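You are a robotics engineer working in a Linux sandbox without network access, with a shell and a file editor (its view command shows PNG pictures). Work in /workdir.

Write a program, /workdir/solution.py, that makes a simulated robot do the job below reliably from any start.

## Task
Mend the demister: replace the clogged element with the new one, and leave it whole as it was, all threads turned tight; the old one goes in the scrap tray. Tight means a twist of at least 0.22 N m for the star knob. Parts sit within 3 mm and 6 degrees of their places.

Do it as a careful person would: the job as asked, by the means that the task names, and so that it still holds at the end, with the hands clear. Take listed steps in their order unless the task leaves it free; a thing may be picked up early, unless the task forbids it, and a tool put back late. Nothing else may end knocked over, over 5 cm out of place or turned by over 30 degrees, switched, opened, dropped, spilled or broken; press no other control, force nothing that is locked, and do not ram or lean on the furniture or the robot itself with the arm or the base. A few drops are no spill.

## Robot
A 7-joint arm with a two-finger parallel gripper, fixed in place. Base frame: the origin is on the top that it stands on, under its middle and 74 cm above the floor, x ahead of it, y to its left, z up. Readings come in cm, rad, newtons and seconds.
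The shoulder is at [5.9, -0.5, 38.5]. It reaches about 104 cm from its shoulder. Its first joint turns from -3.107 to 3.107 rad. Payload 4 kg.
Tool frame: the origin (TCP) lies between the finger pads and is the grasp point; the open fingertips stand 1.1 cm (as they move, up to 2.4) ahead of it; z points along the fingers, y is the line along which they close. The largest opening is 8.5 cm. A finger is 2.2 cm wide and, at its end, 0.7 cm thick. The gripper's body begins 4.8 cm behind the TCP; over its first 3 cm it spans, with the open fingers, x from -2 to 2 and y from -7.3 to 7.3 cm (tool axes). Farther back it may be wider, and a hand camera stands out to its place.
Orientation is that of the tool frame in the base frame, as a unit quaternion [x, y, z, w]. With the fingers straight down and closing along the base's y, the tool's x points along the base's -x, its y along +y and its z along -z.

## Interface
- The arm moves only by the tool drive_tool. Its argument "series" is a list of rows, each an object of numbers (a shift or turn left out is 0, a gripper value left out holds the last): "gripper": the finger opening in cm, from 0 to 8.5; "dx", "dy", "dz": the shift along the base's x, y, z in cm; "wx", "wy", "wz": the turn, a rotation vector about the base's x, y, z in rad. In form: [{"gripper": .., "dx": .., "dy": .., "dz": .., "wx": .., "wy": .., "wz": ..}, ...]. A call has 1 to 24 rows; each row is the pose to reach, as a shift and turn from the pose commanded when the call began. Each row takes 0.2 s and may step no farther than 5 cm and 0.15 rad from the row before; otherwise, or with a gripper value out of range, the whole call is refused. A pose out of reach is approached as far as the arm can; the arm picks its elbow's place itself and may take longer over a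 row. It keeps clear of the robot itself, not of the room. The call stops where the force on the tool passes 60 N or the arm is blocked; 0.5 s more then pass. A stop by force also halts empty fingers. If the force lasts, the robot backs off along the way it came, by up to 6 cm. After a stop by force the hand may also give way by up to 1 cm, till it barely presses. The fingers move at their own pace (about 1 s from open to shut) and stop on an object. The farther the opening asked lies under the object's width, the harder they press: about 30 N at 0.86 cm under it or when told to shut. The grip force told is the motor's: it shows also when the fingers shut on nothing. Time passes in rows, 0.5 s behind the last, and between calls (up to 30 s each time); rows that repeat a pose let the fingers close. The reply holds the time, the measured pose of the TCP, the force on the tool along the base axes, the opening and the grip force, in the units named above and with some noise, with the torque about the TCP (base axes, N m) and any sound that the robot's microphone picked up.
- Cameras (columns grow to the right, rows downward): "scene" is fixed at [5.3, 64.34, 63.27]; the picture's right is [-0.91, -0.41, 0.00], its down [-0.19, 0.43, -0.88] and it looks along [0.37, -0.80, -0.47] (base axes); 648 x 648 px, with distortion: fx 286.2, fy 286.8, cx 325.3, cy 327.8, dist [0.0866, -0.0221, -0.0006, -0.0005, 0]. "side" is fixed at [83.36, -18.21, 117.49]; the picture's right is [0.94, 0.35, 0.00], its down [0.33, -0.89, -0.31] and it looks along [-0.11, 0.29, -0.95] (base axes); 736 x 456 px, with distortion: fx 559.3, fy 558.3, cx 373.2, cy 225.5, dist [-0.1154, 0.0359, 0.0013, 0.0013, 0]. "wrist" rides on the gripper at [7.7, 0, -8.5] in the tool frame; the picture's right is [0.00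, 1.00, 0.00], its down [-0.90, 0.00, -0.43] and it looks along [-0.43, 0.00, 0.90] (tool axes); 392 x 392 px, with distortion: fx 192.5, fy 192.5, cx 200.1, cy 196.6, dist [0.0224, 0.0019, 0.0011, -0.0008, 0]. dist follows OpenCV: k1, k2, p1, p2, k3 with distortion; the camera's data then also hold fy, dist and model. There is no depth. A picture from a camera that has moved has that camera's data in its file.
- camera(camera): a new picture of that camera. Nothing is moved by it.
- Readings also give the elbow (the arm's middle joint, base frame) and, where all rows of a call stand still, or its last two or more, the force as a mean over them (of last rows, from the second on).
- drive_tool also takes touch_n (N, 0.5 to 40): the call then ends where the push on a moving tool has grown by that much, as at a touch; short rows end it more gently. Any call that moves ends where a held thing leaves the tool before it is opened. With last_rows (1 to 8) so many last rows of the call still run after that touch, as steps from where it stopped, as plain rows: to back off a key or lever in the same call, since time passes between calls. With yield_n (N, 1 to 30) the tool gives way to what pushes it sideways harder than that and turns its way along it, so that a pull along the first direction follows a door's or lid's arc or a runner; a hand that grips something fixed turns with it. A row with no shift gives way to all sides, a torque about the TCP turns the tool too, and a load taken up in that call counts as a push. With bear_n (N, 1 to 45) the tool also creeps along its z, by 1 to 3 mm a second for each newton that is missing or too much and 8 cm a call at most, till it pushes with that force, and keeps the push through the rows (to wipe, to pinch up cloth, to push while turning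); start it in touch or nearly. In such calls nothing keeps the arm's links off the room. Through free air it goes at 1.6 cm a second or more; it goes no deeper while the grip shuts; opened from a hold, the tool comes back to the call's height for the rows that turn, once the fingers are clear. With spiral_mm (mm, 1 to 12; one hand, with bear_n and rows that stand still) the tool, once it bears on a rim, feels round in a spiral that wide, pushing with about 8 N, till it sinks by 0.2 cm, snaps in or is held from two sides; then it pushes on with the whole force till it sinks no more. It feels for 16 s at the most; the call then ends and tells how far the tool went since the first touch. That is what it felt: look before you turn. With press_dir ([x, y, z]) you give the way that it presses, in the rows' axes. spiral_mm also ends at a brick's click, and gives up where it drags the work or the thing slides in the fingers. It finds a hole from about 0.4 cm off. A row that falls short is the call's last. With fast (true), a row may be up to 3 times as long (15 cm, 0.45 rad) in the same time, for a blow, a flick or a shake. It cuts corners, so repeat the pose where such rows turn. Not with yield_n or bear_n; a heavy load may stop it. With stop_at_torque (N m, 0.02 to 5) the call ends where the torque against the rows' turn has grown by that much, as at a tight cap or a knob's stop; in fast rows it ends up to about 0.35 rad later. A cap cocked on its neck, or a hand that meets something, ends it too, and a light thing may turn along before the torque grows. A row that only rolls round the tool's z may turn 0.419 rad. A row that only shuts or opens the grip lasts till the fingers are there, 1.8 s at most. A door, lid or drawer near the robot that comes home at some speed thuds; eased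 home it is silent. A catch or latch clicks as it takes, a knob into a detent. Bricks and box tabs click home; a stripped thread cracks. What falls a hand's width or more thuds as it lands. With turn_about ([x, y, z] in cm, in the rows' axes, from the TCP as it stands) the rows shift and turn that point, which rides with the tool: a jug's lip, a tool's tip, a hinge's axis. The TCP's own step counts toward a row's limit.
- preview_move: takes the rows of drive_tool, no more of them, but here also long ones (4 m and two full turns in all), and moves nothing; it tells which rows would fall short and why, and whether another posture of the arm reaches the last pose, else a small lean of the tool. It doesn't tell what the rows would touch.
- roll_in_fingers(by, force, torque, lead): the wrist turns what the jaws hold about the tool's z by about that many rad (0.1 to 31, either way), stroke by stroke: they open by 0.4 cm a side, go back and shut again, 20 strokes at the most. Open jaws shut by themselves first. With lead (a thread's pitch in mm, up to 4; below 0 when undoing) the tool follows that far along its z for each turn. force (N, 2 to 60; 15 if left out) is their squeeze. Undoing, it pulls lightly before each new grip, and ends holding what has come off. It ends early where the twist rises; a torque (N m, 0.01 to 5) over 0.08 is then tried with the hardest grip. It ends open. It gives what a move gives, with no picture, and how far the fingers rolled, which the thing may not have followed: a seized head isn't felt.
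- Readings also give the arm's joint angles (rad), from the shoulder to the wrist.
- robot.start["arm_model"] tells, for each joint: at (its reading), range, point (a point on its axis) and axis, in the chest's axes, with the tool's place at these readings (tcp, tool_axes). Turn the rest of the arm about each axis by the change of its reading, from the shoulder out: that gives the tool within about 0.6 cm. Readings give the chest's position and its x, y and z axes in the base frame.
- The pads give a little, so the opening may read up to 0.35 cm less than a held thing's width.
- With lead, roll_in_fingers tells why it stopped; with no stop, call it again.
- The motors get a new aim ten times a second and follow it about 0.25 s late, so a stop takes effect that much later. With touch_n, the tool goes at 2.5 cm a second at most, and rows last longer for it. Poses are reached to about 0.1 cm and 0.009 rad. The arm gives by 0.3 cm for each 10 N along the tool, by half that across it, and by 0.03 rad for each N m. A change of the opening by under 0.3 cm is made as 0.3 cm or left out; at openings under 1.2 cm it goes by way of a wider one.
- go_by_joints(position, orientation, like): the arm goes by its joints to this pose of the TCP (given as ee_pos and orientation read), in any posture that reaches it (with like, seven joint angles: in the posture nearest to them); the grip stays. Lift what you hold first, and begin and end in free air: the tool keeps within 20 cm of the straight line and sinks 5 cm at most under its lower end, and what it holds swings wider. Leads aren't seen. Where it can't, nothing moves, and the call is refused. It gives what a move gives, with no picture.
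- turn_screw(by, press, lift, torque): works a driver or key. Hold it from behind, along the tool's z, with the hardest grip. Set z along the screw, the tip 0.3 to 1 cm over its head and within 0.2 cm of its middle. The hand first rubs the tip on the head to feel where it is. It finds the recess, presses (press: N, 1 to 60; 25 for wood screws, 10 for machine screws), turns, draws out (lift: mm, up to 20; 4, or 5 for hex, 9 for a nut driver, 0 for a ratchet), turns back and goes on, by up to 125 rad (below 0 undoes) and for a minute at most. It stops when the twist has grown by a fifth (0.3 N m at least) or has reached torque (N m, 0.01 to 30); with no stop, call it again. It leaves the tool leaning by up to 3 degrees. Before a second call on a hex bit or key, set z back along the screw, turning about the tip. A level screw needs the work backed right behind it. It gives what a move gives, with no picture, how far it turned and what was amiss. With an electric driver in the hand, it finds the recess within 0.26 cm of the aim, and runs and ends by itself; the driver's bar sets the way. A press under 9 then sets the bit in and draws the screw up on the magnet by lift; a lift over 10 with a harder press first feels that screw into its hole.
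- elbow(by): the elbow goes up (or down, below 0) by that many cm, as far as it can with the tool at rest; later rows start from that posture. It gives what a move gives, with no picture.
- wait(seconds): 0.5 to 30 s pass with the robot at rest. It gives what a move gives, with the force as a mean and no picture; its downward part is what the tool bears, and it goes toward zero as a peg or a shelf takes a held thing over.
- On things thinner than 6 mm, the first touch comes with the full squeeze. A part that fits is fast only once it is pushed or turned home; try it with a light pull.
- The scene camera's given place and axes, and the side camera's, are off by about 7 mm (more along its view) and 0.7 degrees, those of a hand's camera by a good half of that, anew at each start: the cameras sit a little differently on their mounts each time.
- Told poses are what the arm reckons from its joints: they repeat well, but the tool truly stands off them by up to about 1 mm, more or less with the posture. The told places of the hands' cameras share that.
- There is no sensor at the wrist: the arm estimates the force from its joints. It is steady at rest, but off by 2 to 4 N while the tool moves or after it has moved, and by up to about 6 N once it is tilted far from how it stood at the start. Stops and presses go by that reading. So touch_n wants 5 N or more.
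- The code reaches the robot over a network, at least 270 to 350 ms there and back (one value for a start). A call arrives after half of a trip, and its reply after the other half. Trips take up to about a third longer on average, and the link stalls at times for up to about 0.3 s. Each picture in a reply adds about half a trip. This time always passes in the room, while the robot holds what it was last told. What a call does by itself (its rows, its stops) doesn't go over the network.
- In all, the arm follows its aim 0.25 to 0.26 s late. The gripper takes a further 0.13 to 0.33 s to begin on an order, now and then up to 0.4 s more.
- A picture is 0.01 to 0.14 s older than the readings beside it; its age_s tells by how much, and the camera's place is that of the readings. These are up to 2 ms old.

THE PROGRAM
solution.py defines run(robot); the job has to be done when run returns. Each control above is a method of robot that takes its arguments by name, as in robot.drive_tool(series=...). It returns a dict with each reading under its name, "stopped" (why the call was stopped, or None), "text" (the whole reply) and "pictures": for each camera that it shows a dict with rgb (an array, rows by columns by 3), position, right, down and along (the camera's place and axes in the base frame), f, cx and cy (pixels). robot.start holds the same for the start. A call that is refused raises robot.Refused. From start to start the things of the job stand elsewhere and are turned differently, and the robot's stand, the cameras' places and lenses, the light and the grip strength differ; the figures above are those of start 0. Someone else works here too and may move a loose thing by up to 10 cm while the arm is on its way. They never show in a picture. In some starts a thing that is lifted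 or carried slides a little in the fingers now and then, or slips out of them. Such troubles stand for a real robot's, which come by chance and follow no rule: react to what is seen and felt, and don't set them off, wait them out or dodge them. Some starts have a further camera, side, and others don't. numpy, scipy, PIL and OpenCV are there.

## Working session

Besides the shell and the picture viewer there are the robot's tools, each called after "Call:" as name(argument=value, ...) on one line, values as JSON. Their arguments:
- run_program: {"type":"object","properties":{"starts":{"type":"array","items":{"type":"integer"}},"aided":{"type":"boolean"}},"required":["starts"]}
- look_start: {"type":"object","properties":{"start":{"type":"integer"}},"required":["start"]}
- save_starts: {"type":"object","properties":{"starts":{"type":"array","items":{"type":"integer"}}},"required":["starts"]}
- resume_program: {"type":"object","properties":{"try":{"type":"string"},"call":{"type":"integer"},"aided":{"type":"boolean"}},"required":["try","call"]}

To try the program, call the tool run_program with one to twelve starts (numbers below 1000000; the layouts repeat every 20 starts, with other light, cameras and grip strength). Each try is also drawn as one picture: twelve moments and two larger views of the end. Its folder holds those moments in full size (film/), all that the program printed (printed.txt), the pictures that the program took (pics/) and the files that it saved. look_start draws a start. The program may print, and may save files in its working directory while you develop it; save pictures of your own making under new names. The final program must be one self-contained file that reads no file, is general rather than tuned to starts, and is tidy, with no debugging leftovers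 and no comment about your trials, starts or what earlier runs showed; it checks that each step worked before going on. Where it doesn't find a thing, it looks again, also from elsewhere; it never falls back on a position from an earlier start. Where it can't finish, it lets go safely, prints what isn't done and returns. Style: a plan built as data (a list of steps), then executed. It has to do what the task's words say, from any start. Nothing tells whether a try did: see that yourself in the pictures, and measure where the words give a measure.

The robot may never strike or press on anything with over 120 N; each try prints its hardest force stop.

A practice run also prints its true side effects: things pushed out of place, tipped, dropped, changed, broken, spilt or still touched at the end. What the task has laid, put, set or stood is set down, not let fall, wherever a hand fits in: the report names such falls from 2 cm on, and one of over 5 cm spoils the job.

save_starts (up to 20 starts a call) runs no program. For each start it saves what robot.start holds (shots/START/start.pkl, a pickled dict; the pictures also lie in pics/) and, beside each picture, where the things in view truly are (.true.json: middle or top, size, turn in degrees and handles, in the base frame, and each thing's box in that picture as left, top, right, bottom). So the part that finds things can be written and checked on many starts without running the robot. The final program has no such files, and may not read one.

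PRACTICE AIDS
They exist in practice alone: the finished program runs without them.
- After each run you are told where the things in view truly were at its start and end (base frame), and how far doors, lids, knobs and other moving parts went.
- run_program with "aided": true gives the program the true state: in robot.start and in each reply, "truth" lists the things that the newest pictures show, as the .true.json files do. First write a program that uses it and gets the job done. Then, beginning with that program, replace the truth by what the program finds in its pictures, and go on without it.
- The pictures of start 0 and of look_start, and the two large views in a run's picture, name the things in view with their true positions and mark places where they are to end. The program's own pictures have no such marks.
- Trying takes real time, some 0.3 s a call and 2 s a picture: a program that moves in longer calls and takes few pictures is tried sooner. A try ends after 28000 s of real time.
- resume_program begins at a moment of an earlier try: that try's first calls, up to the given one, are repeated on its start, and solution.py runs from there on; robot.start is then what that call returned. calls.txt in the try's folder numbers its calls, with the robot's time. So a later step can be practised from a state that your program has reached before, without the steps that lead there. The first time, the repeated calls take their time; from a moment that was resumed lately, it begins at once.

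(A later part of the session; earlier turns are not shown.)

View /tmp/m1.png

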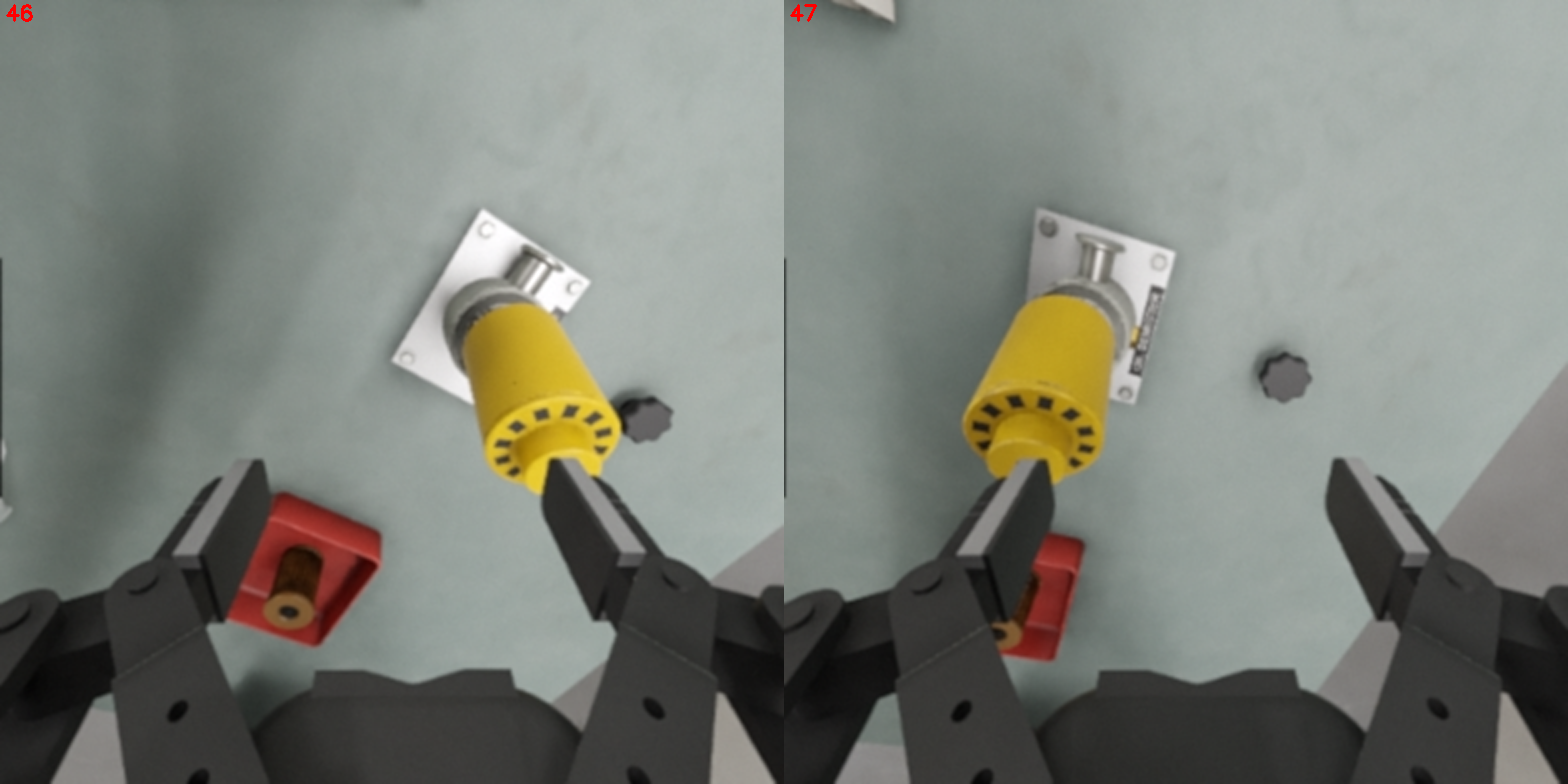

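```bash
cd /workdir/dev && ls && cat build.sh && wc -l p*.py && cat p1_head.py p2_view.py
```

```text
bak1
build.sh
c1.py
cal.pkl
cal0.py
ds.py
e1.py
e2.py
e3.py
e4.py
e5.py
e6.py
e7.py
e8.py
e9.py
g1.py
m1.py
mont.py
p1_head.py
p2_view.py
p3_fit.py
p4_world.py
p5_arm.py
p6_job.py
res.sh
t1.py
t10.py
t11.py
t12.py
t13.py
t2.py
t3.py
t4.py
t5.py
t6.py
t7.py
t8.py
t9.py
tail_dev.py
tail_fault.py
tail_res.py
tail_x1.py
tail_x2.py
tail_x3.py
tr.sh
vis.py
vv.py
xlib.py
#!/bin/bash
cd /workdir/dev; cat p1_head.py p2_view.py p3_fit.py p4_world.py p5_arm.py p6_job.py "$@" > ../solution.py; python3 -m pyflakes ../solution.py 2>/dev/null; python3 -m py_compile ../solution.py; wc -l ../solution.py
  222 p1_head.py
  179 p2_view.py
  182 p3_fit.py
  289 p4_world.py
  110 p5_arm.py
  500 p6_job.py
 1482 total
"""Mend the demister: strip it, scrap the clogged element and rebuild it round the new one.

Lengths are in cm and angles in rad, in the base frame unless said otherwise.

A part's pose is the place of its middle followed by a rotation vector. A hand pose is
[x, y, z, yaw, lean]: the TCP, the heading of the side that carries the camera, and how far the
wrist leans toward that side. The fingers close along a level line in every hand pose.
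"""
from contextlib import suppress
from dataclasses import dataclass
from functools import cached_property, lru_cache
from itertools import product

import cv2
import numpy as np
from scipy import ndimage
from scipy.optimize import least_squares
from scipy.spatial.transform import Rotation, Slerp


class Mishap(Exception):
    """Something did not go as planned; the step is begun again from what can be seen."""


class OutOfReach(Mishap):
    """The arm could not follow, though nothing stopped it."""


# ---------------------------------------------------------------- the things of the job

@dataclass(frozen=True, eq=False)
class Part:
    """A round part, described from its foot up."""
    name: str
    colour: str
    body: tuple        # stacked cylinders: (radius, bottom, top)
    bores: tuple       # rims of holes: (radius, height)
    rests: tuple       # tilts at which it can lie on a flat top, in degrees
    pinches: tuple     # heights at which the pads can take it; the first is that of the upright grip
    hold: float        # height of the TCP over its foot in the upright grip
    seat: float        # height of its foot in the demister
    halfway: float = 0.0   # tilt at which it is put down on its way back from upside down
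    lobes: int = 0

    @property
    def height(self):
        return self.body[-1][2]

    @property
    def radius(self):
        return max(radius for radius, _, _ in self.body)

    def width_at(self, height):
        return next(2 * radius for radius, _, top in self.body if height <= top)

    def rest_height(self, tilt):
        """Height of its middle over the top that it lies on."""
        return np.max([r * abs(np.sin(tilt)) - (z - self.height / 2) * np.cos(tilt)
                       for r, bottom, top in self.body for z in (bottom, top)], 0)


KNOB = Part("star knob", "dark", ((1.05, 0, 1.6), (2.1, 1.6, 2.6)), ((0.45, 0),), (0, 55, 90, 180),
            pinches=(2.1, 0.3), hold=2.55, seat=14.3, halfway=1.4, lobes=8)
HOOD = Part("hood", "yellow", ((2.96, 0, 8.1), (1.56, 8.1, 9.7)), ((0.47, 9.7),), (0, 90, 180),
            pinches=(5.5, 3.0), hold=6.7, seat=4.6, halfway=1.57)
DISC = Part("baffle disc", "pale", ((2.28, 0, 0.42), (1.06, 0.42, 1.6)), ((0.45, 0), (0.45, 1.6)), (0, 133, 180),
            pinches=(1.1, 0.2), hold=2.85, seat=10.6, halfway=1.22)
OLD, NEW = (Part(name, colour, ((2.3, 0, 6.0),), ((0.95, 0), (0.95, 6.0)), (0, 90),
                 pinches=(4.0, 3.0), hold=6.45, seat=4.6)
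            for name, colour in (("clogged element", "brown"), ("new element", "pale")))

LOBE_DEPTH = 0.26
VENTS, VENT_RING, VENT_HEIGHT = 12, 2.237, 12.8       # the dark squares on the mounted hood
STUD_RADIUS, STUD_TOP, THREAD_PITCH_MM = 0.4, 15.6, 1.25
BODY_RADIUS, BODY_TOP = 3.2, 4.4
CUP_RADIUS, CUP_TOP = 3.6, 5.2
PLATE_SIZE, PLATE_TOP = (13.0, 10.0), 0.6
PIPE_SIZE, PIPE_TOP = (13.0, 3.6), 4.3
TRAY_SIZE, TRAY_RIM, TRAY_FLOOR = (15.0, 12.0), 4.0, 0.4
UNDOING_TORQUE = 1.0                                   # N m
TIGHTENING_TORQUES = (0.4,) * 6 + (0.32,) * 2          # the last for pads that slip; tight is 0.22 N m

SHOULDER = np.array([6.0, 0.0, 38.5])
UPPER_ARM, FOREARM, WRIST_TO_TCP = 42.1, 31.4, 31.0
LOOKING_HEIGHT, HIGH_UP = 22.0, 42.0                   # heights of the TCP for close and for wide views

MAP_HALF = 110           # maps have a cell for each square cm, this far each way from the robot
CELLS = np.moveaxis(np.mgrid[-MAP_HALF:MAP_HALF + 1, -MAP_HALF:MAP_HALF + 1], 0, -1).astype(float)


# ---------------------------------------------------------------- geometry

def wrap(angle):
    return (angle + np.pi) % (2 * np.pi) - np.pi


def bearing(angle):
    """Level unit vectors [x, y] with these headings."""
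    return np.stack([np.cos(angle), np.sin(angle)], -1)


def apart(first, second):
    """Level distance between points."""
    return np.linalg.norm(np.asarray(first)[..., :2] - np.asarray(second)[..., :2], axis=-1)


def azimuth(points):
    """Heading of points as seen from the shoulder."""
    return np.arctan2(points[..., 1] - SHOULDER[1], points[..., 0] - SHOULDER[0])


def ring(radius, z, count):
    angles = np.arange(count) * 2 * np.pi / count
    return np.c_[np.reshape(radius, (-1, 1)) * bearing(angles), np.full(count, z)]


def slab(place, size, top):
    """The corners of a box that stands on the bench at place [x, y, yaw]."""
    along, across = bearing(place[2]) * size[0] / 2, bearing(place[2] + np.pi / 2) * size[1] / 2
    return np.array([[*(place[:2] + a * along + b * across), z] for a, b, z in product((-1, 1), (-1, 1), (0, top))])


def axes_of(pose):
    return Rotation.from_rotvec(np.array(pose[..., 3:])).as_matrix()


def tilt_of(pose):
    return np.arccos(np.clip(axes_of(pose)[..., 2, 2], -1, 1))


def foot_of(part, pose):
    """Height of the part's lowest point."""
    return pose[..., 2] - part.rest_height(tilt_of(pose))


def placed(points, pose):
    """Points of a part's own frame in the base frame, for one pose or for many."""
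    return points @ np.swapaxes(axes_of(pose), -1, -2) + pose[..., None, :3]


def resting(part, xy, floor=0.0, tilt=0.0, heading=0.0):
    """The pose of a part that rests at the height floor, its top leaning by tilt toward heading."""
    turn = Rotation.from_euler("ZY", [heading, tilt]).as_rotvec()
    return np.r_[xy[:2], floor + part.rest_height(tilt), turn]


def hulls(part, pose, margin=0.0):
    """For each cylinder of the part in this pose, points that span it."""
    half = part.height / 2
    return [placed(np.r_[ring(r + margin, bottom - half - margin, 20), ring(r + margin, top - half + margin, 20)], pose)
            for r, bottom, top in part.body]


def within(part, pose, points, margin):
    """Which points lie in the part, or less than margin outside it."""
    local = (points - pose[:3]) @ axes_of(pose)
    out, up = np.hypot(local[..., 0], local[..., 1]), local[..., 2] + part.height / 2
    return np.any([(out < r + margin) & (up > bottom - margin) & (up < top + margin)
                   for r, bottom, top in part.body], 0)


def hand_axes(hands):
    angles = np.stack([hands[..., 3], hands[..., 4], np.full(hands.shape[:-1], np.pi)], -1)
    return Rotation.from_euler("ZYX", angles).as_matrix()


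def carried(points, hands):
    """Points of the tool frame in the base frame, for one hand pose or for many."""
    return points @ np.swapaxes(hand_axes(hands), -1, -2) + hands[..., None, :3]


def fingertip(gap):
    """How far the fingertips stand ahead of the TCP at this opening."""
    return 2.4 - 1.3 * (np.clip(gap, 0, 8.5) / 8.5) ** 2.4


def hand_boxes(gap):
    """The hand as boxes (x range, y range, z range) in the tool frame, nearest the tips first."""
    tip, half = fingertip(gap), gap / 2
    finger = [((-1.1, 1.1), (half, half + 0.8), (tip - 1.8, tip)),
              ((-1.1, 1.1), (half, half + 1.4), (tip - 3.7, tip - 1.8)),
              ((-1.4, 1.4), (half, half + 2.2), (tip - 5.0, tip - 3.7)),
              ((-1.9, 1.9), (half, max(half + 3.0, 5.6)), (-10.0, tip - 5.0))]
    mirrored = [(x, (-y[1], -y[0]), z) for x, y, z in finger]
    return finger + mirrored + [
        ((-2.0, 2.0), (-4.5, 4.5), (-7.8, -4.8)),         # palm
        ((-3.8, 3.8), (-3.8, 3.8), (-14.0, -7.8)),        # body
        ((-5.7, -3.5), (-2.0, 2.0), (-12.5, -7.8)),       # connector
        ((3.8, 10.2), (-1.5, 1.5), (-12.0, -7.9)),        # camera and bracket
        ((3.0, 9.5), (-4.6, 4.6), (-17.0, -13.0)),        # wrist housing
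        ((-4.3, 4.3), (-4.3, 4.3), (-34.0, -14.0))]       # wrist


def box_points(box, spacing):
    """Points on the faces of a box."""
    ticks = [np.linspace(lo, hi, int(np.ceil((hi - lo) / spacing)) + 1) for lo, hi in box]
    points = np.stack(np.meshgrid(*ticks, indexing="ij"), -1).reshape(-1, 3)
    return points[(points == points.min(0)).any(1) | (points == points.max(0)).any(1)]


@lru_cache(None)
def hand_points(gap):
    """Points on the hand in the tool frame, closer together toward the tips."""
    return np.concatenate([box_points(box, 1.2 if box[2][1] > -5 else 2.5) for box in hand_boxes(gap)])


def strain(hands):
    """How awkward these hand poses are for the arm; infinite where it cannot take them."""
    fingers = hand_axes(hands)[..., 2]
    wrist = hands[..., :3] - WRIST_TO_TCP * fingers - SHOULDER
    span, out = np.linalg.norm(wrist, axis=-1), np.hypot(wrist[..., 0], wrist[..., 1])
    bend = np.arccos(np.clip((FOREARM ** 2 + span ** 2 - UPPER_ARM ** 2) / (2 * FOREARM * span), -1, 1))
    slope = np.arctan2(wrist[..., 2], out) - bend
    forearm = np.concatenate([wrist[..., :2] * (np.cos(slope) / out)[..., None], np.sin(slope)[..., None]], -1)
    kink = np.arccos(np.clip((forearm * fingers).sum(-1), -1, 1))
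    twist = abs(hands[..., 3] - azimuth(hands))
    from_base = apart(carried(np.array([[0, 0, 0], [10.0, 0, -10]]), hands), [0, 0]).min(-1)      # fingers and camera
    possible = (span < 73) & (out > 25.5) & (from_base > 18) & (twist < 2.6) & (kink < 1.95)
    cost = 0.3 * np.maximum(span - 66, 0) + 6 * np.maximum(span - 71, 0) \
        + 0.5 * np.maximum(31 - out, 0) + np.maximum(29 - from_base, 0) \
        + 0.2 * twist ** 2 + 10 * np.maximum(0.35 - kink, 0) * abs(hands[..., 4])
    return np.where(possible, cost, np.inf)
# ---------------------------------------------------------------- pictures

def ramp(value, zero, one):
    return np.clip((value - zero) / (one - zero), 0, 1).astype(np.float32)


def lookup(image, pixels):
    """Bilinear samples of an image at pixels [..., 2]; zero outside it."""
    grid = np.asarray(pixels, np.float32).reshape(-1, pixels.shape[-2], 2)
    values = cv2.remap(image, grid, None, cv2.INTER_LINEAR, borderValue=0)
    return values.reshape(pixels.shape[:-1] + image.shape[2:])


class View:
    """A picture with its camera. mount is the camera's shift and turn from its told place."""

    def __init__(self, picture, mount=np.zeros(6), tint=None, hand=None):
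        self.picture, self.tint, self.hand = picture, tint, hand
        self.rgb = np.asarray(picture["rgb"], np.float32)
        self.focal = np.array([picture["f"], picture.get("fy", picture["f"])], float)
        self.middle = np.array([picture["cx"], picture["cy"]], float)
        self.dist = np.asarray(picture.get("dist", np.zeros(5)), float)
        self.set_mount(mount)

    def set_mount(self, mount):
        told = np.array([self.picture[key] for key in ("right", "down", "along")], float).T
        self.eye = np.asarray(self.picture["position"], float) + told @ mount[:3]
        self.axes = told @ Rotation.from_rotvec(mount[3:]).as_matrix()

    def project(self, points):
        local = (points - self.eye) @ self.axes
        depth = np.maximum(local[..., 2], 1e-3)
        x, y = (np.clip(local[..., i] / depth, -1.5, 1.5) for i in (0, 1))
        k1, k2, p1, p2, k3 = self.dist
        r2 = np.minimum(x * x + y * y, 2.6)
        gain = 1 + r2 * (k1 + r2 * (k2 + r2 * k3))
        bent = np.stack([x * gain + 2 * p1 * x * y + p2 * (r2 + 2 * x * x),
                         y * gain + 2 * p2 * x * y + p1 * (r2 + 2 * y * y)], -1)
        return np.where(local[..., 2:] > 0, bent * self.focal + self.middle, -1000.0)

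    def on_level(self, pixels, z):
        """Where the rays through these pixels meet the height z."""
        flat = (np.asarray(pixels, float).reshape(-1, 1, 2) - self.middle) / self.focal
        flat = cv2.undistortPoints(flat, np.eye(3), self.dist).reshape(-1, 2)
        rays = np.c_[flat, np.ones(len(flat))] @ self.axes.T
        return self.eye + rays * ((z - self.eye[2]) / np.minimum(rays[:, 2:], -1e-3))

    def cover(self, solids):
        """Mask of the pixels that these convex sets of points cover."""
        mask = np.zeros(self.rgb.shape[:2], np.uint8)
        for points in solids:
            points = points[(points - self.eye) @ self.axes[:, 2] > 0.5]
            if len(points) > 2:
                outline = cv2.convexHull(np.round(self.project(points) * 8).astype(np.int32))
                cv2.fillConvexPoly(mask, outline, 1, shift=3)
        return mask > 0

    @cached_property
    def unblocked(self):
        """Mask of the pixels that the robot's own fingers leave free."""
        if self.hand is None:
            return np.ones(self.rgb.shape[:2], bool)
        position, axes, gap = self.hand
        return ~self.cover([box_points(box, 1.0) @ axes.T + position for box in hand_boxes(gap)[:9]])

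    def from_above(self, image, z):
        """An image's values at the cells of the map, taken at the height z; zero where they don't show."""
        points = np.dstack([CELLS, np.full(CELLS.shape[:2], z)])
        return lookup((image * self.unblocked).astype(np.float32), self.project(points))

    @cached_property
    def tones(self):
        """Per pixel: the logs of green over red, of green over blue, and of the brightness."""
        smooth = cv2.GaussianBlur(self.rgb, (0, 0), 0.9) + 4
        red, green, blue = np.moveaxis(np.log(smooth), 2, 0)
        return np.stack([green - red, green - blue, np.log(smooth.mean(2))], -1)

    @cached_property
    def colours(self):
        """How well each pixel fits each colour, 0 to 1, judged against the tint of the bench."""
        tint = (0.05, 0.05) if self.tint is None else self.tint
        redness, warmth = tint[0] - self.tones[..., 0], self.tones[..., 1] - tint[1]
        steady = cv2.GaussianBlur(redness, (0, 0), 1.0)
        greenish = (steady < 0.02) & (abs(warmth) < 0.1) & self.unblocked
        bench_light = np.median(self.tones[..., 2][greenish]) if greenish.any() else np.log(130)
        light = self.tones[..., 2] - bench_light
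        grey = ramp(redness, 0.2, 0.13) * ramp(abs(warmth), 0.25, 0.15)
        not_green = ramp(steady, 0.015, 0.04)
        return {
            "yellow": ramp(warmth, 0.25, 0.5) * ramp(redness - 0.2 * warmth, 0.2, 0.1),
            "red": ramp(redness, 0.25, 0.4) * ramp(warmth, 0.3, 0.15),
            "brown": ramp(redness - 0.2 * warmth, 0.09, 0.13) * ramp(warmth - 0.25 * redness, -0.03, 0.02),
            "dark": grey * np.maximum(not_green * ramp(light, -0.05, -0.25), ramp(light, -0.9, -1.3)),
            "pale": grey * not_green * ramp(light, -1.2, -0.6),
            "bench": ramp(steady, 0.035, 0.02) * ramp(abs(warmth), 0.16, 0.1) * ramp(light, -1.3, -0.9),
        }

    @cached_property
    def slopes(self):
        """The structure tensor (xx, xy, yy) of the colours, relative to the usual brightness."""
        smooth = cv2.GaussianBlur(self.rgb, (0, 0), 0.8) / np.median(self.rgb[self.unblocked])
        dx, dy = (cv2.Scharr(smooth, cv2.CV_32F, *order) / 32 for order in ((1, 0), (0, 1)))
        return np.stack([(dx * dx).mean(2), (dx * dy).mean(2), (dy * dy).mean(2)], -1)


def blobs(mask, least):
    """The connected patches of a mask that have at least so many pixels, as (column, row) lists."""
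    labels, _ = ndimage.label(mask)
    for index, box in enumerate(ndimage.find_objects(labels), 1):
        rows, columns = np.nonzero(labels[box] == index)
        if len(rows) >= least:
            yield np.c_[columns + box[1].start, rows + box[0].start]


# ---------------------------------------------------------------- the demister's axis

def hood_sightings(view):
    """Where the yellow patches of a picture would stand if they were the hood, and how well they fit it."""
    found = []
    yellow = ndimage.binary_closing(view.colours["yellow"] > 0.5, iterations=2)
    for pixels in blobs(ndimage.binary_fill_holes(yellow) & view.unblocked, 25):
        xy = view.on_level(pixels.mean(0), HOOD.seat + 4.5)[0, :2]
        if 22 < np.hypot(*xy) < 100:
            shape = view.cover(hulls(HOOD, resting(HOOD, xy, HOOD.seat)))
            shared = shape[pixels[:, 1], pixels[:, 0]].sum()
            found.append((xy, shared / (shape.sum() + len(pixels) - shared)))
    return found


def vent_pixels(view, axis):
    """The middles of the hood's vents that show whole in a picture."""
    yellow = view.colours["yellow"] > 0.5
    red = view.rgb[..., 0]
    near = view.cover([ring(VENT_RING + 1.5, VENT_HEIGHT, 24) + [*axis, 0]])
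    if (near & yellow).sum() < 50:
        return np.zeros((0, 2))
    scale = view.focal[0] / np.linalg.norm(view.eye - [*axis, VENT_HEIGHT])
    size = 2 * int(0.45 * scale) + 3
    smooth = cv2.GaussianBlur(red, (0, 0), 0.6)
    paint = cv2.morphologyEx(smooth, cv2.MORPH_CLOSE, np.ones((size, size), np.uint8))
    darkness = 1 - smooth / np.maximum(paint, 1)
    found = []
    for pixels in blobs((darkness > 0.3) & near, 0.08 * scale ** 2):
        patch = np.zeros(red.shape, bool)
        patch[pixels[:, 1], pixels[:, 0]] = True
        grown = ndimage.binary_dilation(patch)
        border = ndimage.binary_dilation(grown) & ~grown
        if len(pixels) < 0.5 * scale ** 2 and yellow[border].mean() > 0.8:
            found.append(ndimage.center_of_mass(ramp(darkness, 0.2, 0.5) * grown)[::-1])
    return np.reshape(found, (-1, 2))


def calibrate(views, axis):
    """The hand camera's mount and the demister's axis from views of the vents; None if they disagree."""
    seen = [(view, vent_pixels(view, axis)) for view in views]
    seen = [(view, pixels) for view, pixels in seen if len(pixels) >= 2]
    if len(seen) < 3:
        return None

    def offsets(guess):
        for view, _ in seen:
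            view.set_mount(guess[:6])
        points = np.concatenate([view.on_level(pixels, VENT_HEIGHT) for view, pixels in seen])
        return points[:, 0] - guess[6] + 1j * (points[:, 1] - guess[7])

    def misfit(guess, spacing):
        vents = offsets(guess)
        round_about = wrap(VENTS * (np.angle(vents) - guess[8])) / VENTS * VENT_RING
        return np.r_[abs(vents) - VENT_RING, spacing * round_about, guess[:3] / 50, guess[3:6] * 1.3]

    guess = np.r_[np.zeros(6), axis, 0.0]
    guess = least_squares(misfit, guess, args=(0,), loss="soft_l1", f_scale=0.05).x
    guess[8] = np.angle(np.exp(1j * VENTS * np.angle(offsets(guess))).sum()) / VENTS
    fit = least_squares(misfit, guess, args=(1,), loss="soft_l1", f_scale=0.02)
    if np.median(abs(misfit(fit.x, 1)[:-6])) > 0.04:
        return None
    return fit.x[:6], fit.x[6:8]
```

```bash
cd /workdir/dev && cat p3_fit.py p4_world.py
```

```text
# ---------------------------------------------------------------- where a part lies

def lobed(part, radius, count):
    """Radii round a cylinder of the part: the wide ones of a lobed part are scalloped."""
    depth = LOBE_DEPTH if part.lobes and radius > part.radius / 1.5 else 0.0
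    return radius - depth * abs(np.sin(np.arange(count) * np.pi * part.lobes / count))


@lru_cache(None)
def rims(part):
    """The part's circular edges as short segments (starts, ends), about its middle."""
    circles = [(r, z) for r, bottom, top in part.body for z in (bottom, top)] + list(part.bores)
    counts = [16 if r < 1.2 else 48 if part.lobes else 32 for r, _ in circles]
    starts = [ring(lobed(part, r, n), z - part.height / 2, n) for (r, z), n in zip(circles, counts)]
    return np.concatenate(starts), np.concatenate([np.roll(points, 1, 0) for points in starts])


def flanks(part, eyes):
    """The part's straight outlines as seen from these eyes, as segments (starts, ends)."""
    toward, distance = np.arctan2(eyes[:, 1:2], eyes[:, :1]), np.hypot(eyes[:, :1], eyes[:, 1:2])
    starts, ends = [], []
    for r, bottom, top in part.body:
        if top - bottom > 0.8 and (r < part.radius or not part.lobes):
            sides = r * bearing(toward + np.arccos(r / np.maximum(distance, r)) * [-1, 1])
            levels = np.linspace(bottom, top, int(top - bottom) + 2) - part.height / 2
            points = [np.concatenate([sides, np.full((len(eyes), 2, 1), z)], 2) for z in levels]
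            starts, ends = starts + points[:-1], ends + points[1:]
    return np.concatenate(starts, 1), np.concatenate(ends, 1)


@lru_cache(None)
def skin(part, margin):
    """Points that lie this far outside the part's sides and ends; inside if below 0."""
    points = []
    for r, bottom, top in part.body:
        grow = max(margin, (bottom - top) / 2)
        levels = np.linspace(bottom - grow, top + grow, int((top - bottom) / 2) + 2) - part.height / 2
        radius = lobed(part, r, 16).mean() + margin
        points += [ring(radius, z, 16) for z in levels] + [ring(radius * 0.6, levels[0], 5)]
    return np.concatenate(points)


def pierced(part, points, eyes, nearest):
    """Whether the lines from points to eyes run through the part, from that share of the way on."""
    rays = eyes[:, None] - points
    x, y, dx, dy = points[..., 0], points[..., 1], rays[..., 0], rays[..., 1]
    closest = -(x * dx + y * dy) / (dx * dx + dy * dy + 1e-9)
    hit = np.zeros(closest.shape, bool)
    for r, bottom, top in part.body:
        low, high = ((z - part.height / 2 - points[..., 2]) / (rays[..., 2] + 1e-9)
                     for z in (bottom + 0.02, top - 0.02))
        first, last = np.maximum(np.minimum(low, high), nearest), np.maximum(low, high)
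        share = np.minimum(np.maximum(closest, first), last)
        hit |= (first < last) & (np.hypot(x + share * dx, y + share * dy) < lobed(part, r, 16).mean() - 0.03)
    return hit


def likeness(part, poses, view, free):
    """For each pose: how well the picture's edges and its colours bear it out, and the share in view."""
    axes = axes_of(poses)
    eyes = np.einsum("ni,nij->nj", view.eye - poses[:, :3], axes)

    def pixels(points):
        return view.project(points @ axes.transpose(0, 2, 1) + poses[:, None, :3])

    def mean(values, weights):
        return (values * weights).sum(1) / (weights.sum(1) + 1e-3)

    starts, ends = (np.concatenate([np.broadcast_to(rim, (len(poses),) + rim.shape), flank], 1)
                    for rim, flank in zip(rims(part), flanks(part, eyes)))
    first, second = pixels(starts), pixels(ends)
    dx, dy = np.moveaxis(second - first, 2, 0)
    length = np.hypot(dx, dy) + 1e-6
    xx, xy, yy = np.moveaxis(lookup(view.slopes, first), 2, 0)
    across = np.maximum(xx * dy * dy - 2 * xy * dx * dy + yy * dx * dx, 0) / length ** 2
    sharpness = across ** 0.25 - np.maximum(xx + yy - across, 0) ** 0.25 / 2
    visible = length * ~pierced(part, starts, eyes, 0.0)
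    usual = (8 * part.radius + 2 * part.height) * view.focal[0] / np.maximum((poses[:, :3] - view.eye) @ view.axes[:, 2], 1)
    edges = mean(sharpness - 0.08, visible * lookup(free, first)) * np.minimum(visible.sum(1) / usual, 2.0) ** 0.7

    colour = view.colours[part.colour]
    inner, outer = pixels(skin(part, -0.25)), pixels(skin(part, 0.5))
    shown = lookup(free, inner)
    beside = lookup(free, outer) * ~pierced(part, skin(part, 0.5), eyes, -9.0)
    return edges, mean(lookup(colour, inner), shown) - mean(lookup(colour, outer), beside), shown.mean(1)


class Evidence:
    """Views of one part, each with the mask of the pixels in which that part could show.

    Given the demister's axis, poses that reach into its body count as unlikely.
    """

    def __init__(self, part, views, hidden=(), axis=None):
        self.part, self.views, self.axis = part, views, axis
        self.masks = [(view.unblocked & ~view.cover(hidden)).astype(np.float32) for view in views]

    def score(self, poses):
        """About 1 where the pictures show the part in that pose, under a half where they don't."""
        edges, colours, shown = np.moveaxis(
            [likeness(self.part, poses, view, mask) for view, mask in zip(self.views, self.masks)], 1, 0)
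        sunk = np.maximum(-foot_of(self.part, poses) - 0.1, 0)
        if self.axis is not None:
            points = placed(skin(self.part, 0.0), poses)
            sunk += np.minimum(BODY_RADIUS - apart(points, self.axis), BODY_TOP - points[..., 2]).max(1).clip(0) / 2
        return ((2.5 * edges + 0.5 * colours) * shown).sum(0) / np.maximum(shown.sum(0), 0.6 * len(shown)) - sunk

    def refine(self, pose, shift, turn=(0, 0, 0), rounds=14):
        """The best pose nearby and its score. shift and turn give the spread along and about x, y, z."""
        random = np.random.default_rng(0)
        spread = np.r_[shift, turn, 0.25 if self.part.lobes else 0.0]
        middle, scatter = np.zeros(7), np.eye(7)

        def nudged(steps):
            steps = steps * spread
            turns = Rotation.from_rotvec(steps[:, 3:6]) * Rotation.from_rotvec(np.array(pose[3:])) \
                * Rotation.from_rotvec(steps[:, 6:] * [0, 0, 1])
            return np.c_[pose[:3] + steps[:, :3], turns.as_rotvec()]

        for _ in range(rounds):
            steps = random.multivariate_normal(middle, scatter, 70)
            merit = self.score(nudged(steps)) - 0.002 * (steps[:, :6] ** 2 * (spread[:6] > 0)).sum(1)
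            best = steps[np.argsort(-merit)[:10]]
            scatter = 0.25 * scatter + 0.75 * (best - middle).T @ (best - middle) / len(best)
            middle = best.mean(0)
        found = nudged(middle[None])
        return found[0], self.score(found)[0]

    def best_of(self, poses):
        poses = np.array(poses)
        scores = self.score(poses)
        return poses[scores.argmax()], scores.max()

    def along(self, pose, rises):
        """The best pose straight over or under this one, and its score."""
        spins = np.arange(0, 2 * np.pi / self.part.lobes, 0.16) if self.part.lobes else [0.0]
        turns = [(Rotation.from_rotvec(np.array(pose[3:])) * Rotation.from_rotvec([0, 0, spin])).as_rotvec()
                 for spin in spins]
        return self.best_of([np.r_[pose[:3] + [0, 0, rise], turn] for rise in rises for turn in turns])

    def spots(self, allowed, count):
        """The likeliest places, by colour alone, among the cells of the map that are allowed."""
        part, z = self.part, min(self.part.height / 2, self.part.radius)
        shown = sum(view.from_above(mask, z) for view, mask in zip(self.views, self.masks))
        colour = sum(view.from_above(view.colours[part.colour] * mask, z)
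                     for view, mask in zip(self.views, self.masks)) / np.maximum(shown, 0.6 * len(self.views))
        merit = allowed * (ndimage.gaussian_filter(colour, part.radius / 2)
                           - 0.8 * ndimage.gaussian_filter(colour, part.radius * 1.8))
        peaks = (merit == ndimage.maximum_filter(merit, 5)) & (merit > 0.06)
        return CELLS[peaks][np.argsort(-merit[peaks])[:count]]

    def search(self, spots, floors):
        """Poses of the part at rest near these spots, with their scores, the best first."""
        part, tries = self.part, []
        steps = np.r_[[[0, 0]], ring(0.9, 0, 6)[:, :2]]
        for xy, tilt in product(spots, np.radians(part.rests)):
            lying = abs(np.sin(tilt)) > 0.1
            for half in (0, np.pi) if lying else (0,):
                tries.append(self.best_of([resting(part, xy + step, on_map(floors, xy), tilt, half + heading)
                                           for heading in np.arange(8 if lying else 1) * np.pi / 8 for step in steps]))
        for keep, spread, rounds in ((14, (0.8, 0.8, 0), 7), (4, (0.2, 0.2, 0.15), 10)):
            tries = [self.refine(pose, spread, (0, 0, 0.2), rounds) for pose, _ in best_first(tries)[:keep]]
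        return best_first(tries)


def fit_on_stud(part, views, axis):
    """The likeliest pose of a part on the stud, and its score."""
    evidence = Evidence(part, views)
    pose, _ = evidence.along(resting(part, axis, part.seat), np.arange(0, STUD_TOP - part.seat + 0.3, 0.1))
    pose, score = evidence.refine(pose, (0.1, 0.1, 0.1), (0.02, 0.02, 0))
    if part.colour == "pale":       # it stands out less from the demister than from the bench
        score += 0.25
    if part is DISC:                # the bare top of an element looks much like it, but for the dark bore
        bore = placed(ring(0.7, -part.height / 2, 16), pose)
        score -= 1 - np.mean([lookup(view.colours["pale"], view.project(bore)) for view in views])
    return pose, score


def best_first(fits):
    return sorted(fits, key=lambda fit: -fit[1])


# ---------------------------------------------------------------- the map of the bench

def on_map(grid, points):
    """The values of a map under points."""
    index = np.clip(np.round(points[..., :2]).astype(int) + MAP_HALF, 0, 2 * MAP_HALF)
    return grid[index[..., 0], index[..., 1]]


def footprint(points):
    """Mask of the cells under a convex set of points."""
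    mask = np.zeros(CELLS.shape[:2], np.uint8)
    cv2.fillConvexPoly(mask, cv2.convexHull(np.round((points[:, 1::-1] + MAP_HALF) * 8).astype(np.int32)), 1, shift=3)
    return mask > 0


def disk(radius):
    return (apart(CELLS, [0, 0]) <= radius + 0.3)[(slice(MAP_HALF - radius, MAP_HALF + radius + 1),) * 2]


def widened(heights, radius):
    return cv2.dilate(heights, disk(radius).astype(np.uint8))


def fit_rectangle(votes, size):
    """The place [x, y, yaw] of the rectangle that gathers most of a map's votes, and their mean in it."""
    offsets = CELLS[(slice(MAP_HALF - 11, MAP_HALF + 12),) * 2]
    fits = []
    for yaw in np.arange(0, np.pi, np.pi / 45):
        kernel = ramp(abs(offsets @ bearing(yaw)) - size[0] / 2, 0.5, -0.5) \
            * ramp(abs(offsets @ bearing(yaw + np.pi / 2)) - size[1] / 2, 0.5, -0.5)
        gathered = cv2.filter2D(votes.astype(np.float32), -1, kernel / kernel.sum())
        fits.append((np.r_[CELLS.reshape(-1, 2)[gathered.argmax()], yaw], gathered.max()))
    return best_first(fits)[0]


class World:
    """What is known of the bench and of the things on it."""

    UNKNOWN_HEIGHT = 28.0      # taken for whatever is neither bare bench nor a thing of the job

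    def __init__(self):
        self.axis = None       # [x, y] of the stud
        self.plate = None      # [x, y, yaw] of the demister's base plate
        self.tray = None       # [x, y, yaw]
        self.poses = {}        # of the parts whose places are known
        self.last_seen = {}    # [x, y] of the parts, to begin a search at
        self.failed = []       # hand poses at which, or on the way to which, something went wrong
        self.open = np.zeros(CELLS.shape[:2], bool)        # nothing unknown stood here when it was first seen
        self.doubtful = np.zeros(CELLS.shape[:2], bool)    # something unknown showed here lately

    def note(self, part, pose):
        self.poses[part], self.last_seen[part] = pose, pose[:2]

    def forget(self, part, near=None):
        self.poses.pop(part, None)
        if near is not None:
            self.last_seen[part] = near[:2]

    def on_stud(self, part, pose):
        return apart(pose, self.axis) < 1.5 and foot_of(part, pose) > CUP_TOP - 1.5

    def tray_cells(self, inset):
        if self.tray is None:
            return np.zeros(CELLS.shape[:2], bool)
        offsets = CELLS - self.tray[:2]
        return (abs(offsets @ bearing(self.tray[2])) < TRAY_SIZE[0] / 2 - inset) \
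            & (abs(offsets @ bearing(self.tray[2] + np.pi / 2)) < TRAY_SIZE[1] / 2 - inset)

    def floors(self):
        """Map of the heights at which a loose part would rest."""
        return PLATE_TOP * footprint(slab(self.plate, PLATE_SIZE, 0)) + TRAY_FLOOR * self.tray_cells(0)

    def demister(self):
        """Convex solids of what is fixed in the demister; the pipe is taken to stand out both ways."""
        return [slab(self.plate, PLATE_SIZE, 2 * PLATE_TOP), slab(self.plate, PIPE_SIZE, PIPE_TOP)] + [
            np.r_[ring(radius, 0, 16), ring(radius, top, 16)] + [*self.axis, 0]
            for radius, top in ((CUP_RADIUS, CUP_TOP), (STUD_RADIUS, STUD_TOP))]

    def parts(self, without=None, margin=0.0):
        return [hull for part, pose in self.poses.items() if part is not without for hull in hulls(part, pose, margin)]

    def heights(self, without=None):
        """Map of how high things stand."""
        unknown = ndimage.binary_opening(~self.open, disk(1))
        heights = self.UNKNOWN_HEIGHT * unknown
        if self.plate is not None:
            heights = np.maximum(heights, np.where(self.tray_cells(1.0), TRAY_FLOOR, TRAY_RIM * self.tray_cells(-0.3)))
            for solid in self.demister() + self.parts(without):
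                heights = np.maximum(heights, footprint(solid) * solid[:, 2].max())
        return heights.astype(np.float32)

    def absorb(self, view):
        """Take in where a view shows bare bench, and where it shows something that is not known."""
        low = [slab(self.plate, np.add(PLATE_SIZE, 2), PIPE_TOP)]
        low += [slab(self.tray, np.add(TRAY_SIZE, 3), TRAY_RIM)] if self.tray is not None else []
        low += [hull for part, pose in self.poses.items() if not self.on_stud(part, pose) for hull in hulls(part, pose, 0.8)]
        known = view.cover(low)
        bare = view.from_above(np.maximum(view.colours["bench"], known), 0) > 0.5
        strange = view.from_above((view.colours["bench"] < 0.5) & ~known
                                  & ~view.cover(self.demister() + self.parts(margin=0.8)), 0) > 0.5
        self.doubtful = self.open & (self.doubtful & ~bare | ndimage.binary_opening(strange, disk(2)))
        self.open |= bare

    def find_plate(self, views):
        bare = np.max([view.from_above(view.colours["bench"], PLATE_TOP) for view in views], 0)
        place, _ = fit_rectangle((1 - 2 * bare) * (apart(CELLS, self.axis) < 8.5), PLATE_SIZE)
        self.plate = np.r_[self.axis, place[2]]

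    def find_tray(self, views, hidden=()):
        """Whether the views show enough of the tray to place it."""
        red = shown = 0
        for view in views:
            free = ~view.cover(hidden)
            red += view.from_above(np.maximum(view.colours["red"], view.colours["brown"]) * free, TRAY_RIM - 1)
            shown += view.from_above(free, TRAY_RIM - 1)
        place, share = fit_rectangle((2 * red - shown) / np.maximum(shown, 1), TRAY_SIZE)
        if share > 0.45:
            self.tray = place
        return share > 0.45

    def outline(self):
        """Mask of the cells within the bench's outline, as far as it has been seen."""
        patches, _ = ndimage.label(ndimage.binary_opening(self.open, disk(2)))
        return footprint(CELLS[patches == on_map(patches, self.axis)])

    def may_hold_parts(self):
        """Mask of the cells where a loose part could lie: the bench, with its small islands."""
        return ndimage.binary_closing(self.open, disk(6)) & self.outline() \
            & (apart(CELLS, self.axis) > CUP_RADIUS) & (apart(CELLS, [0, 0]) > 18)

    def viewpoints(self):
        """Places within reach over which the hand keeps off whatever borders the bench."""
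        reach = apart(CELLS, SHOULDER)
        return CELLS[(ndimage.distance_transform_edt(self.outline()) > 12) & (reach > 34) & (reach < 76)]


# ---------------------------------------------------------------- planning the hand's poses

def difficulty(world, hands, gap, heights):
    """The cost of coming down to these hand poses: by the arm's strain, by things in the way, by past failures."""
    points = carried(hand_points(gap), hands)
    depths = {radius: on_map(widened(heights, radius), points) - points[..., 2] for radius in (0, 1, 2, 4)}
    above = hands + np.maximum(depths[4].max(-1) + 3, 7)[:, None] * [0, 0, 1, 0, 0]
    costs = np.maximum(strain(hands), np.minimum(strain(above), 60))
    for depth, weight in zip(depths.values(), (4.0, 1.5, 0.5, 0.15)):
        costs += weight * (depth.max(-1).clip(0, 2) + 20 * depth.clip(0, 2).mean(-1))
    for failed in world.failed:
        costs += 10 * np.exp(-(((hands - failed) * [0.2, 0.2, 0, 1.5, 2.5]) ** 2).sum(-1))
    return costs


def route(start, goal, points, heights, low):
    """Hand poses from over start to goal, or to as near over it as keeps these tool points clear of everything.

    A low route skims over what is in its way; any other stays at about the height of its ends.
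    """
    ends = np.array([[apart(hand, SHOULDER), azimuth(hand), hand[3] - azimuth(hand), hand[4]] for hand in (start, goal)])
    count = int(max(abs(ends[1] - ends[0]) @ [1, ends[:, 0].max(), 10, 15] / 1.5, 1)) + 1
    shares, leaning = np.linspace(0, 1, count), abs(ends[:, 3]).max() > 0.1
    bulges = (0, -6, 6, -12, 12) if count > 8 and leaning or apart(start, goal) > 10 else (0,)
    timings = (shares, shares ** 3, 1 - (1 - shares) ** 3) if leaning else (shares,)
    skyline, routes = widened(heights, 3) + (3.0 if low else 2.5), []
    for bulge, turned in product(bulges, timings):
        reach, heading, twist, lean = (ends[0] + np.c_[shares, shares, turned, turned] * (ends[1] - ends[0])).T
        hands = np.c_[SHOULDER[:2] + (reach + bulge * np.sin(np.pi * shares))[:, None] * bearing(heading),
                      np.zeros(count), heading + twist, lean]
        swept = carried(points, hands)
        least = ndimage.maximum_filter1d((on_map(skyline, swept) - swept[..., 2]).max(1), 3)
        least = np.minimum(np.maximum.accumulate(least), np.maximum.accumulate(least[::-1])[::-1])
        last = np.r_[goal[:2], max(least[-1], goal[2]), goal[3:]]
        hands[:, 2] = least if low else np.maximum(least, np.linspace(start[2], last[2], count).clip(15.0))
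        cost = least.mean() + 0.3 * abs(bulge) + 3 * np.minimum(strain(hands), 40).mean()
        routes.append((np.r_[hands, [last]], -cost))
    return best_first(routes)[0][0]


@dataclass
class Grip:
    """A way to take a part, and the lean at which the hand is to put it down again."""
    hand: np.ndarray
    width: float
    final_lean: float = 0.0
    upright: bool = False
    haphazard: bool = False        # the part may turn as the fingers close

    @property
    def opening(self):
        return min(self.width + 2.6, 8.5)


def facing(xy, yaws):
    """These headings as yaws that the wrist can reach at a place."""
    return azimuth(xy) + wrap(yaws - azimuth(xy))


TWISTS = np.linspace(-2.4, 2.4, 17)


def upright_grips(part, pose):
    """Grips from straight above on a part that stands, with their costs."""
    tcp = placed(np.array([[0, 0, part.hold - part.height / 2]]), pose)[0]
    return [(Grip(np.r_[tcp, azimuth(tcp) + twist, 0], part.width_at(part.pinches[0]), upright=True), 0.0)
            for twist in TWISTS]


def leaning_grips(part, pose, righting):
    """Grips with the hand leaning in the plane in which the part leans, with their costs.

    The hand rights the part by changing its lean between taking it and putting it down.
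    """
    top, tilt = axes_of(pose)[:, 2], tilt_of(pose)
    if np.sin(tilt) < 0.09:
        ways = list(product(azimuth(pose) + TWISTS, (1, -1) if tilt > 1 else (1,)))
    else:
        ways = list(zip(facing(pose, np.arctan2(top[1], top[0]) + np.array([0, np.pi])), (1, -1)))
    aims = [(tilt, 25.0 if righting and tilt > 0.1 else 0.0)]
    if righting and tilt > 0.1:
        aims.append((part.halfway if tilt > 2.1 else 0.0, 0.0))
    grips = []
    for (yaw, side), pinch in product(ways, part.pinches):
        width = part.width_at(pinch)
        shut = hand_points(width + 0.4)
        leans, depths = (grid.ravel() for grid in np.meshgrid(np.arange(-13, 14) * 0.087, [2.2, 1.5, 1.0, 0.6]))
        hands = np.c_[np.zeros((len(leans), 3)), np.full(len(leans), yaw), leans]
        hands[:, :3] = pose[:3] + top * (pinch - part.height / 2) \
            - hand_axes(hands)[..., 2] * (fingertip(width) - depths)[:, None]
        points = carried(shut, hands)
        clear = (points[..., 2].min(1) > 0.15) & ~np.any(
            [within(part, pose, points + [0, 0, rise], 0.15).any(1) for rise in (0, 1.5)], 0)
        ahead, over = (points[..., :2] - pose[:2]) @ bearing(yaw), points[..., 2] - pose[2]
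        for aim, cost in aims:
            turn = side * (aim - tilt)
            lowest = (over * np.cos(turn) - ahead * np.sin(turn)).min(1) + part.rest_height(aim)
            for hand, depth in zip(*(values[clear & (lowest > 0.15) & (abs(leans + turn) < 1.2)]
                                     for values in (hands, depths))):
                grips.append((Grip(hand, width, hand[4] + turn),
                              cost + 6 + 3 * (hand[4] ** 2 + (hand[4] + turn) ** 2) + (2.2 - depth) ** 2))
    return grips


def fetching_grips(part, pose):
    """Grips low across a part, whichever way it lies, only to bring it to a better place."""
    solid, grips = np.concatenate(hulls(part, pose)), []
    for twist, lean in product(TWISTS[5:-5], np.linspace(-1.0, 0.8, 10)):
        hand = np.r_[0, 0, 0, azimuth(pose) + twist, lean]
        width = round(np.ptp(solid[:, :2] @ bearing(hand[3] + np.pi / 2)), 1)
        if width < 7.3 and np.ptp(solid[:, 2]) < 5:
            pad = carried(np.array([[0, 0, fingertip(width) - 0.8]]), hand)[0]
            lowest = carried(hand_points(width), hand)[:, 2].min()
            hand[:3] = np.r_[pose[:2] - pad[:2], max(solid[:, 2].min(), 0) + 0.2 - lowest]
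            grips.append((Grip(hand, width, lean, haphazard=True), 45 + 3 * lean ** 2 + width))
    return grips


def plan_grip(world, part, pose, righting=True):
    """The best grip on a part in this pose."""
    grips = upright_grips(part, pose) if tilt_of(pose) < 0.1 else []
    if not (grips and world.on_stud(part, pose)):
        grips += leaning_grips(part, pose, righting) + fetching_grips(part, pose)
        if part in (OLD, NEW) and tilt_of(pose) > 1:       # both ends of an element are alike
            flipped = Rotation.from_rotvec(np.array(pose[3:])) * Rotation.from_rotvec([np.pi, 0, 0])
            grips += leaning_grips(part, np.r_[pose[:3], flipped.as_rotvec()], righting)
    grips = [(grip, cost) for grip, cost in grips if np.isfinite(strain(grip.hand))]
    heights, rated = world.heights(without=part), []
    for opening in {grip.opening for grip, _ in grips}:
        alike, costs = zip(*((grip, cost) for grip, cost in grips if grip.opening == opening))
        rated += zip(alike, -difficulty(world, np.array([grip.hand for grip in alike]), opening, heights) - costs)
    if rated:
        return best_first(rated)[0][0]
    raise Mishap(f"the {part.name} lies where the hand cannot take it")


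def parking_spots(world, origin):
    """Free places on the bench, near the demister and near origin, with their costs."""
    room = ndimage.distance_transform_edt((world.heights() == 0) & ~world.doubtful)
    reach = apart(CELLS, SHOULDER)
    costs = 0.1 * (apart(CELLS, origin) + apart(CELLS, world.axis)) + 0.15 * np.maximum(12 - room, 0) ** 2 \
        + 0.5 * np.maximum(abs(reach - 51) - 12, 0)
    chosen = (room > 4) & (costs == ndimage.minimum_filter(costs, 3)) & (reach < 69)
    order = np.argsort(costs[chosen])[:12]
    return CELLS[chosen][order], costs[chosen][order]


def tray_spots(world):
    """Places in the tray that keep an element off its walls, with their costs."""
    spots = CELLS[world.tray_cells(4.0)]
    return spots, 0.5 * apart(spots, world.tray)
```

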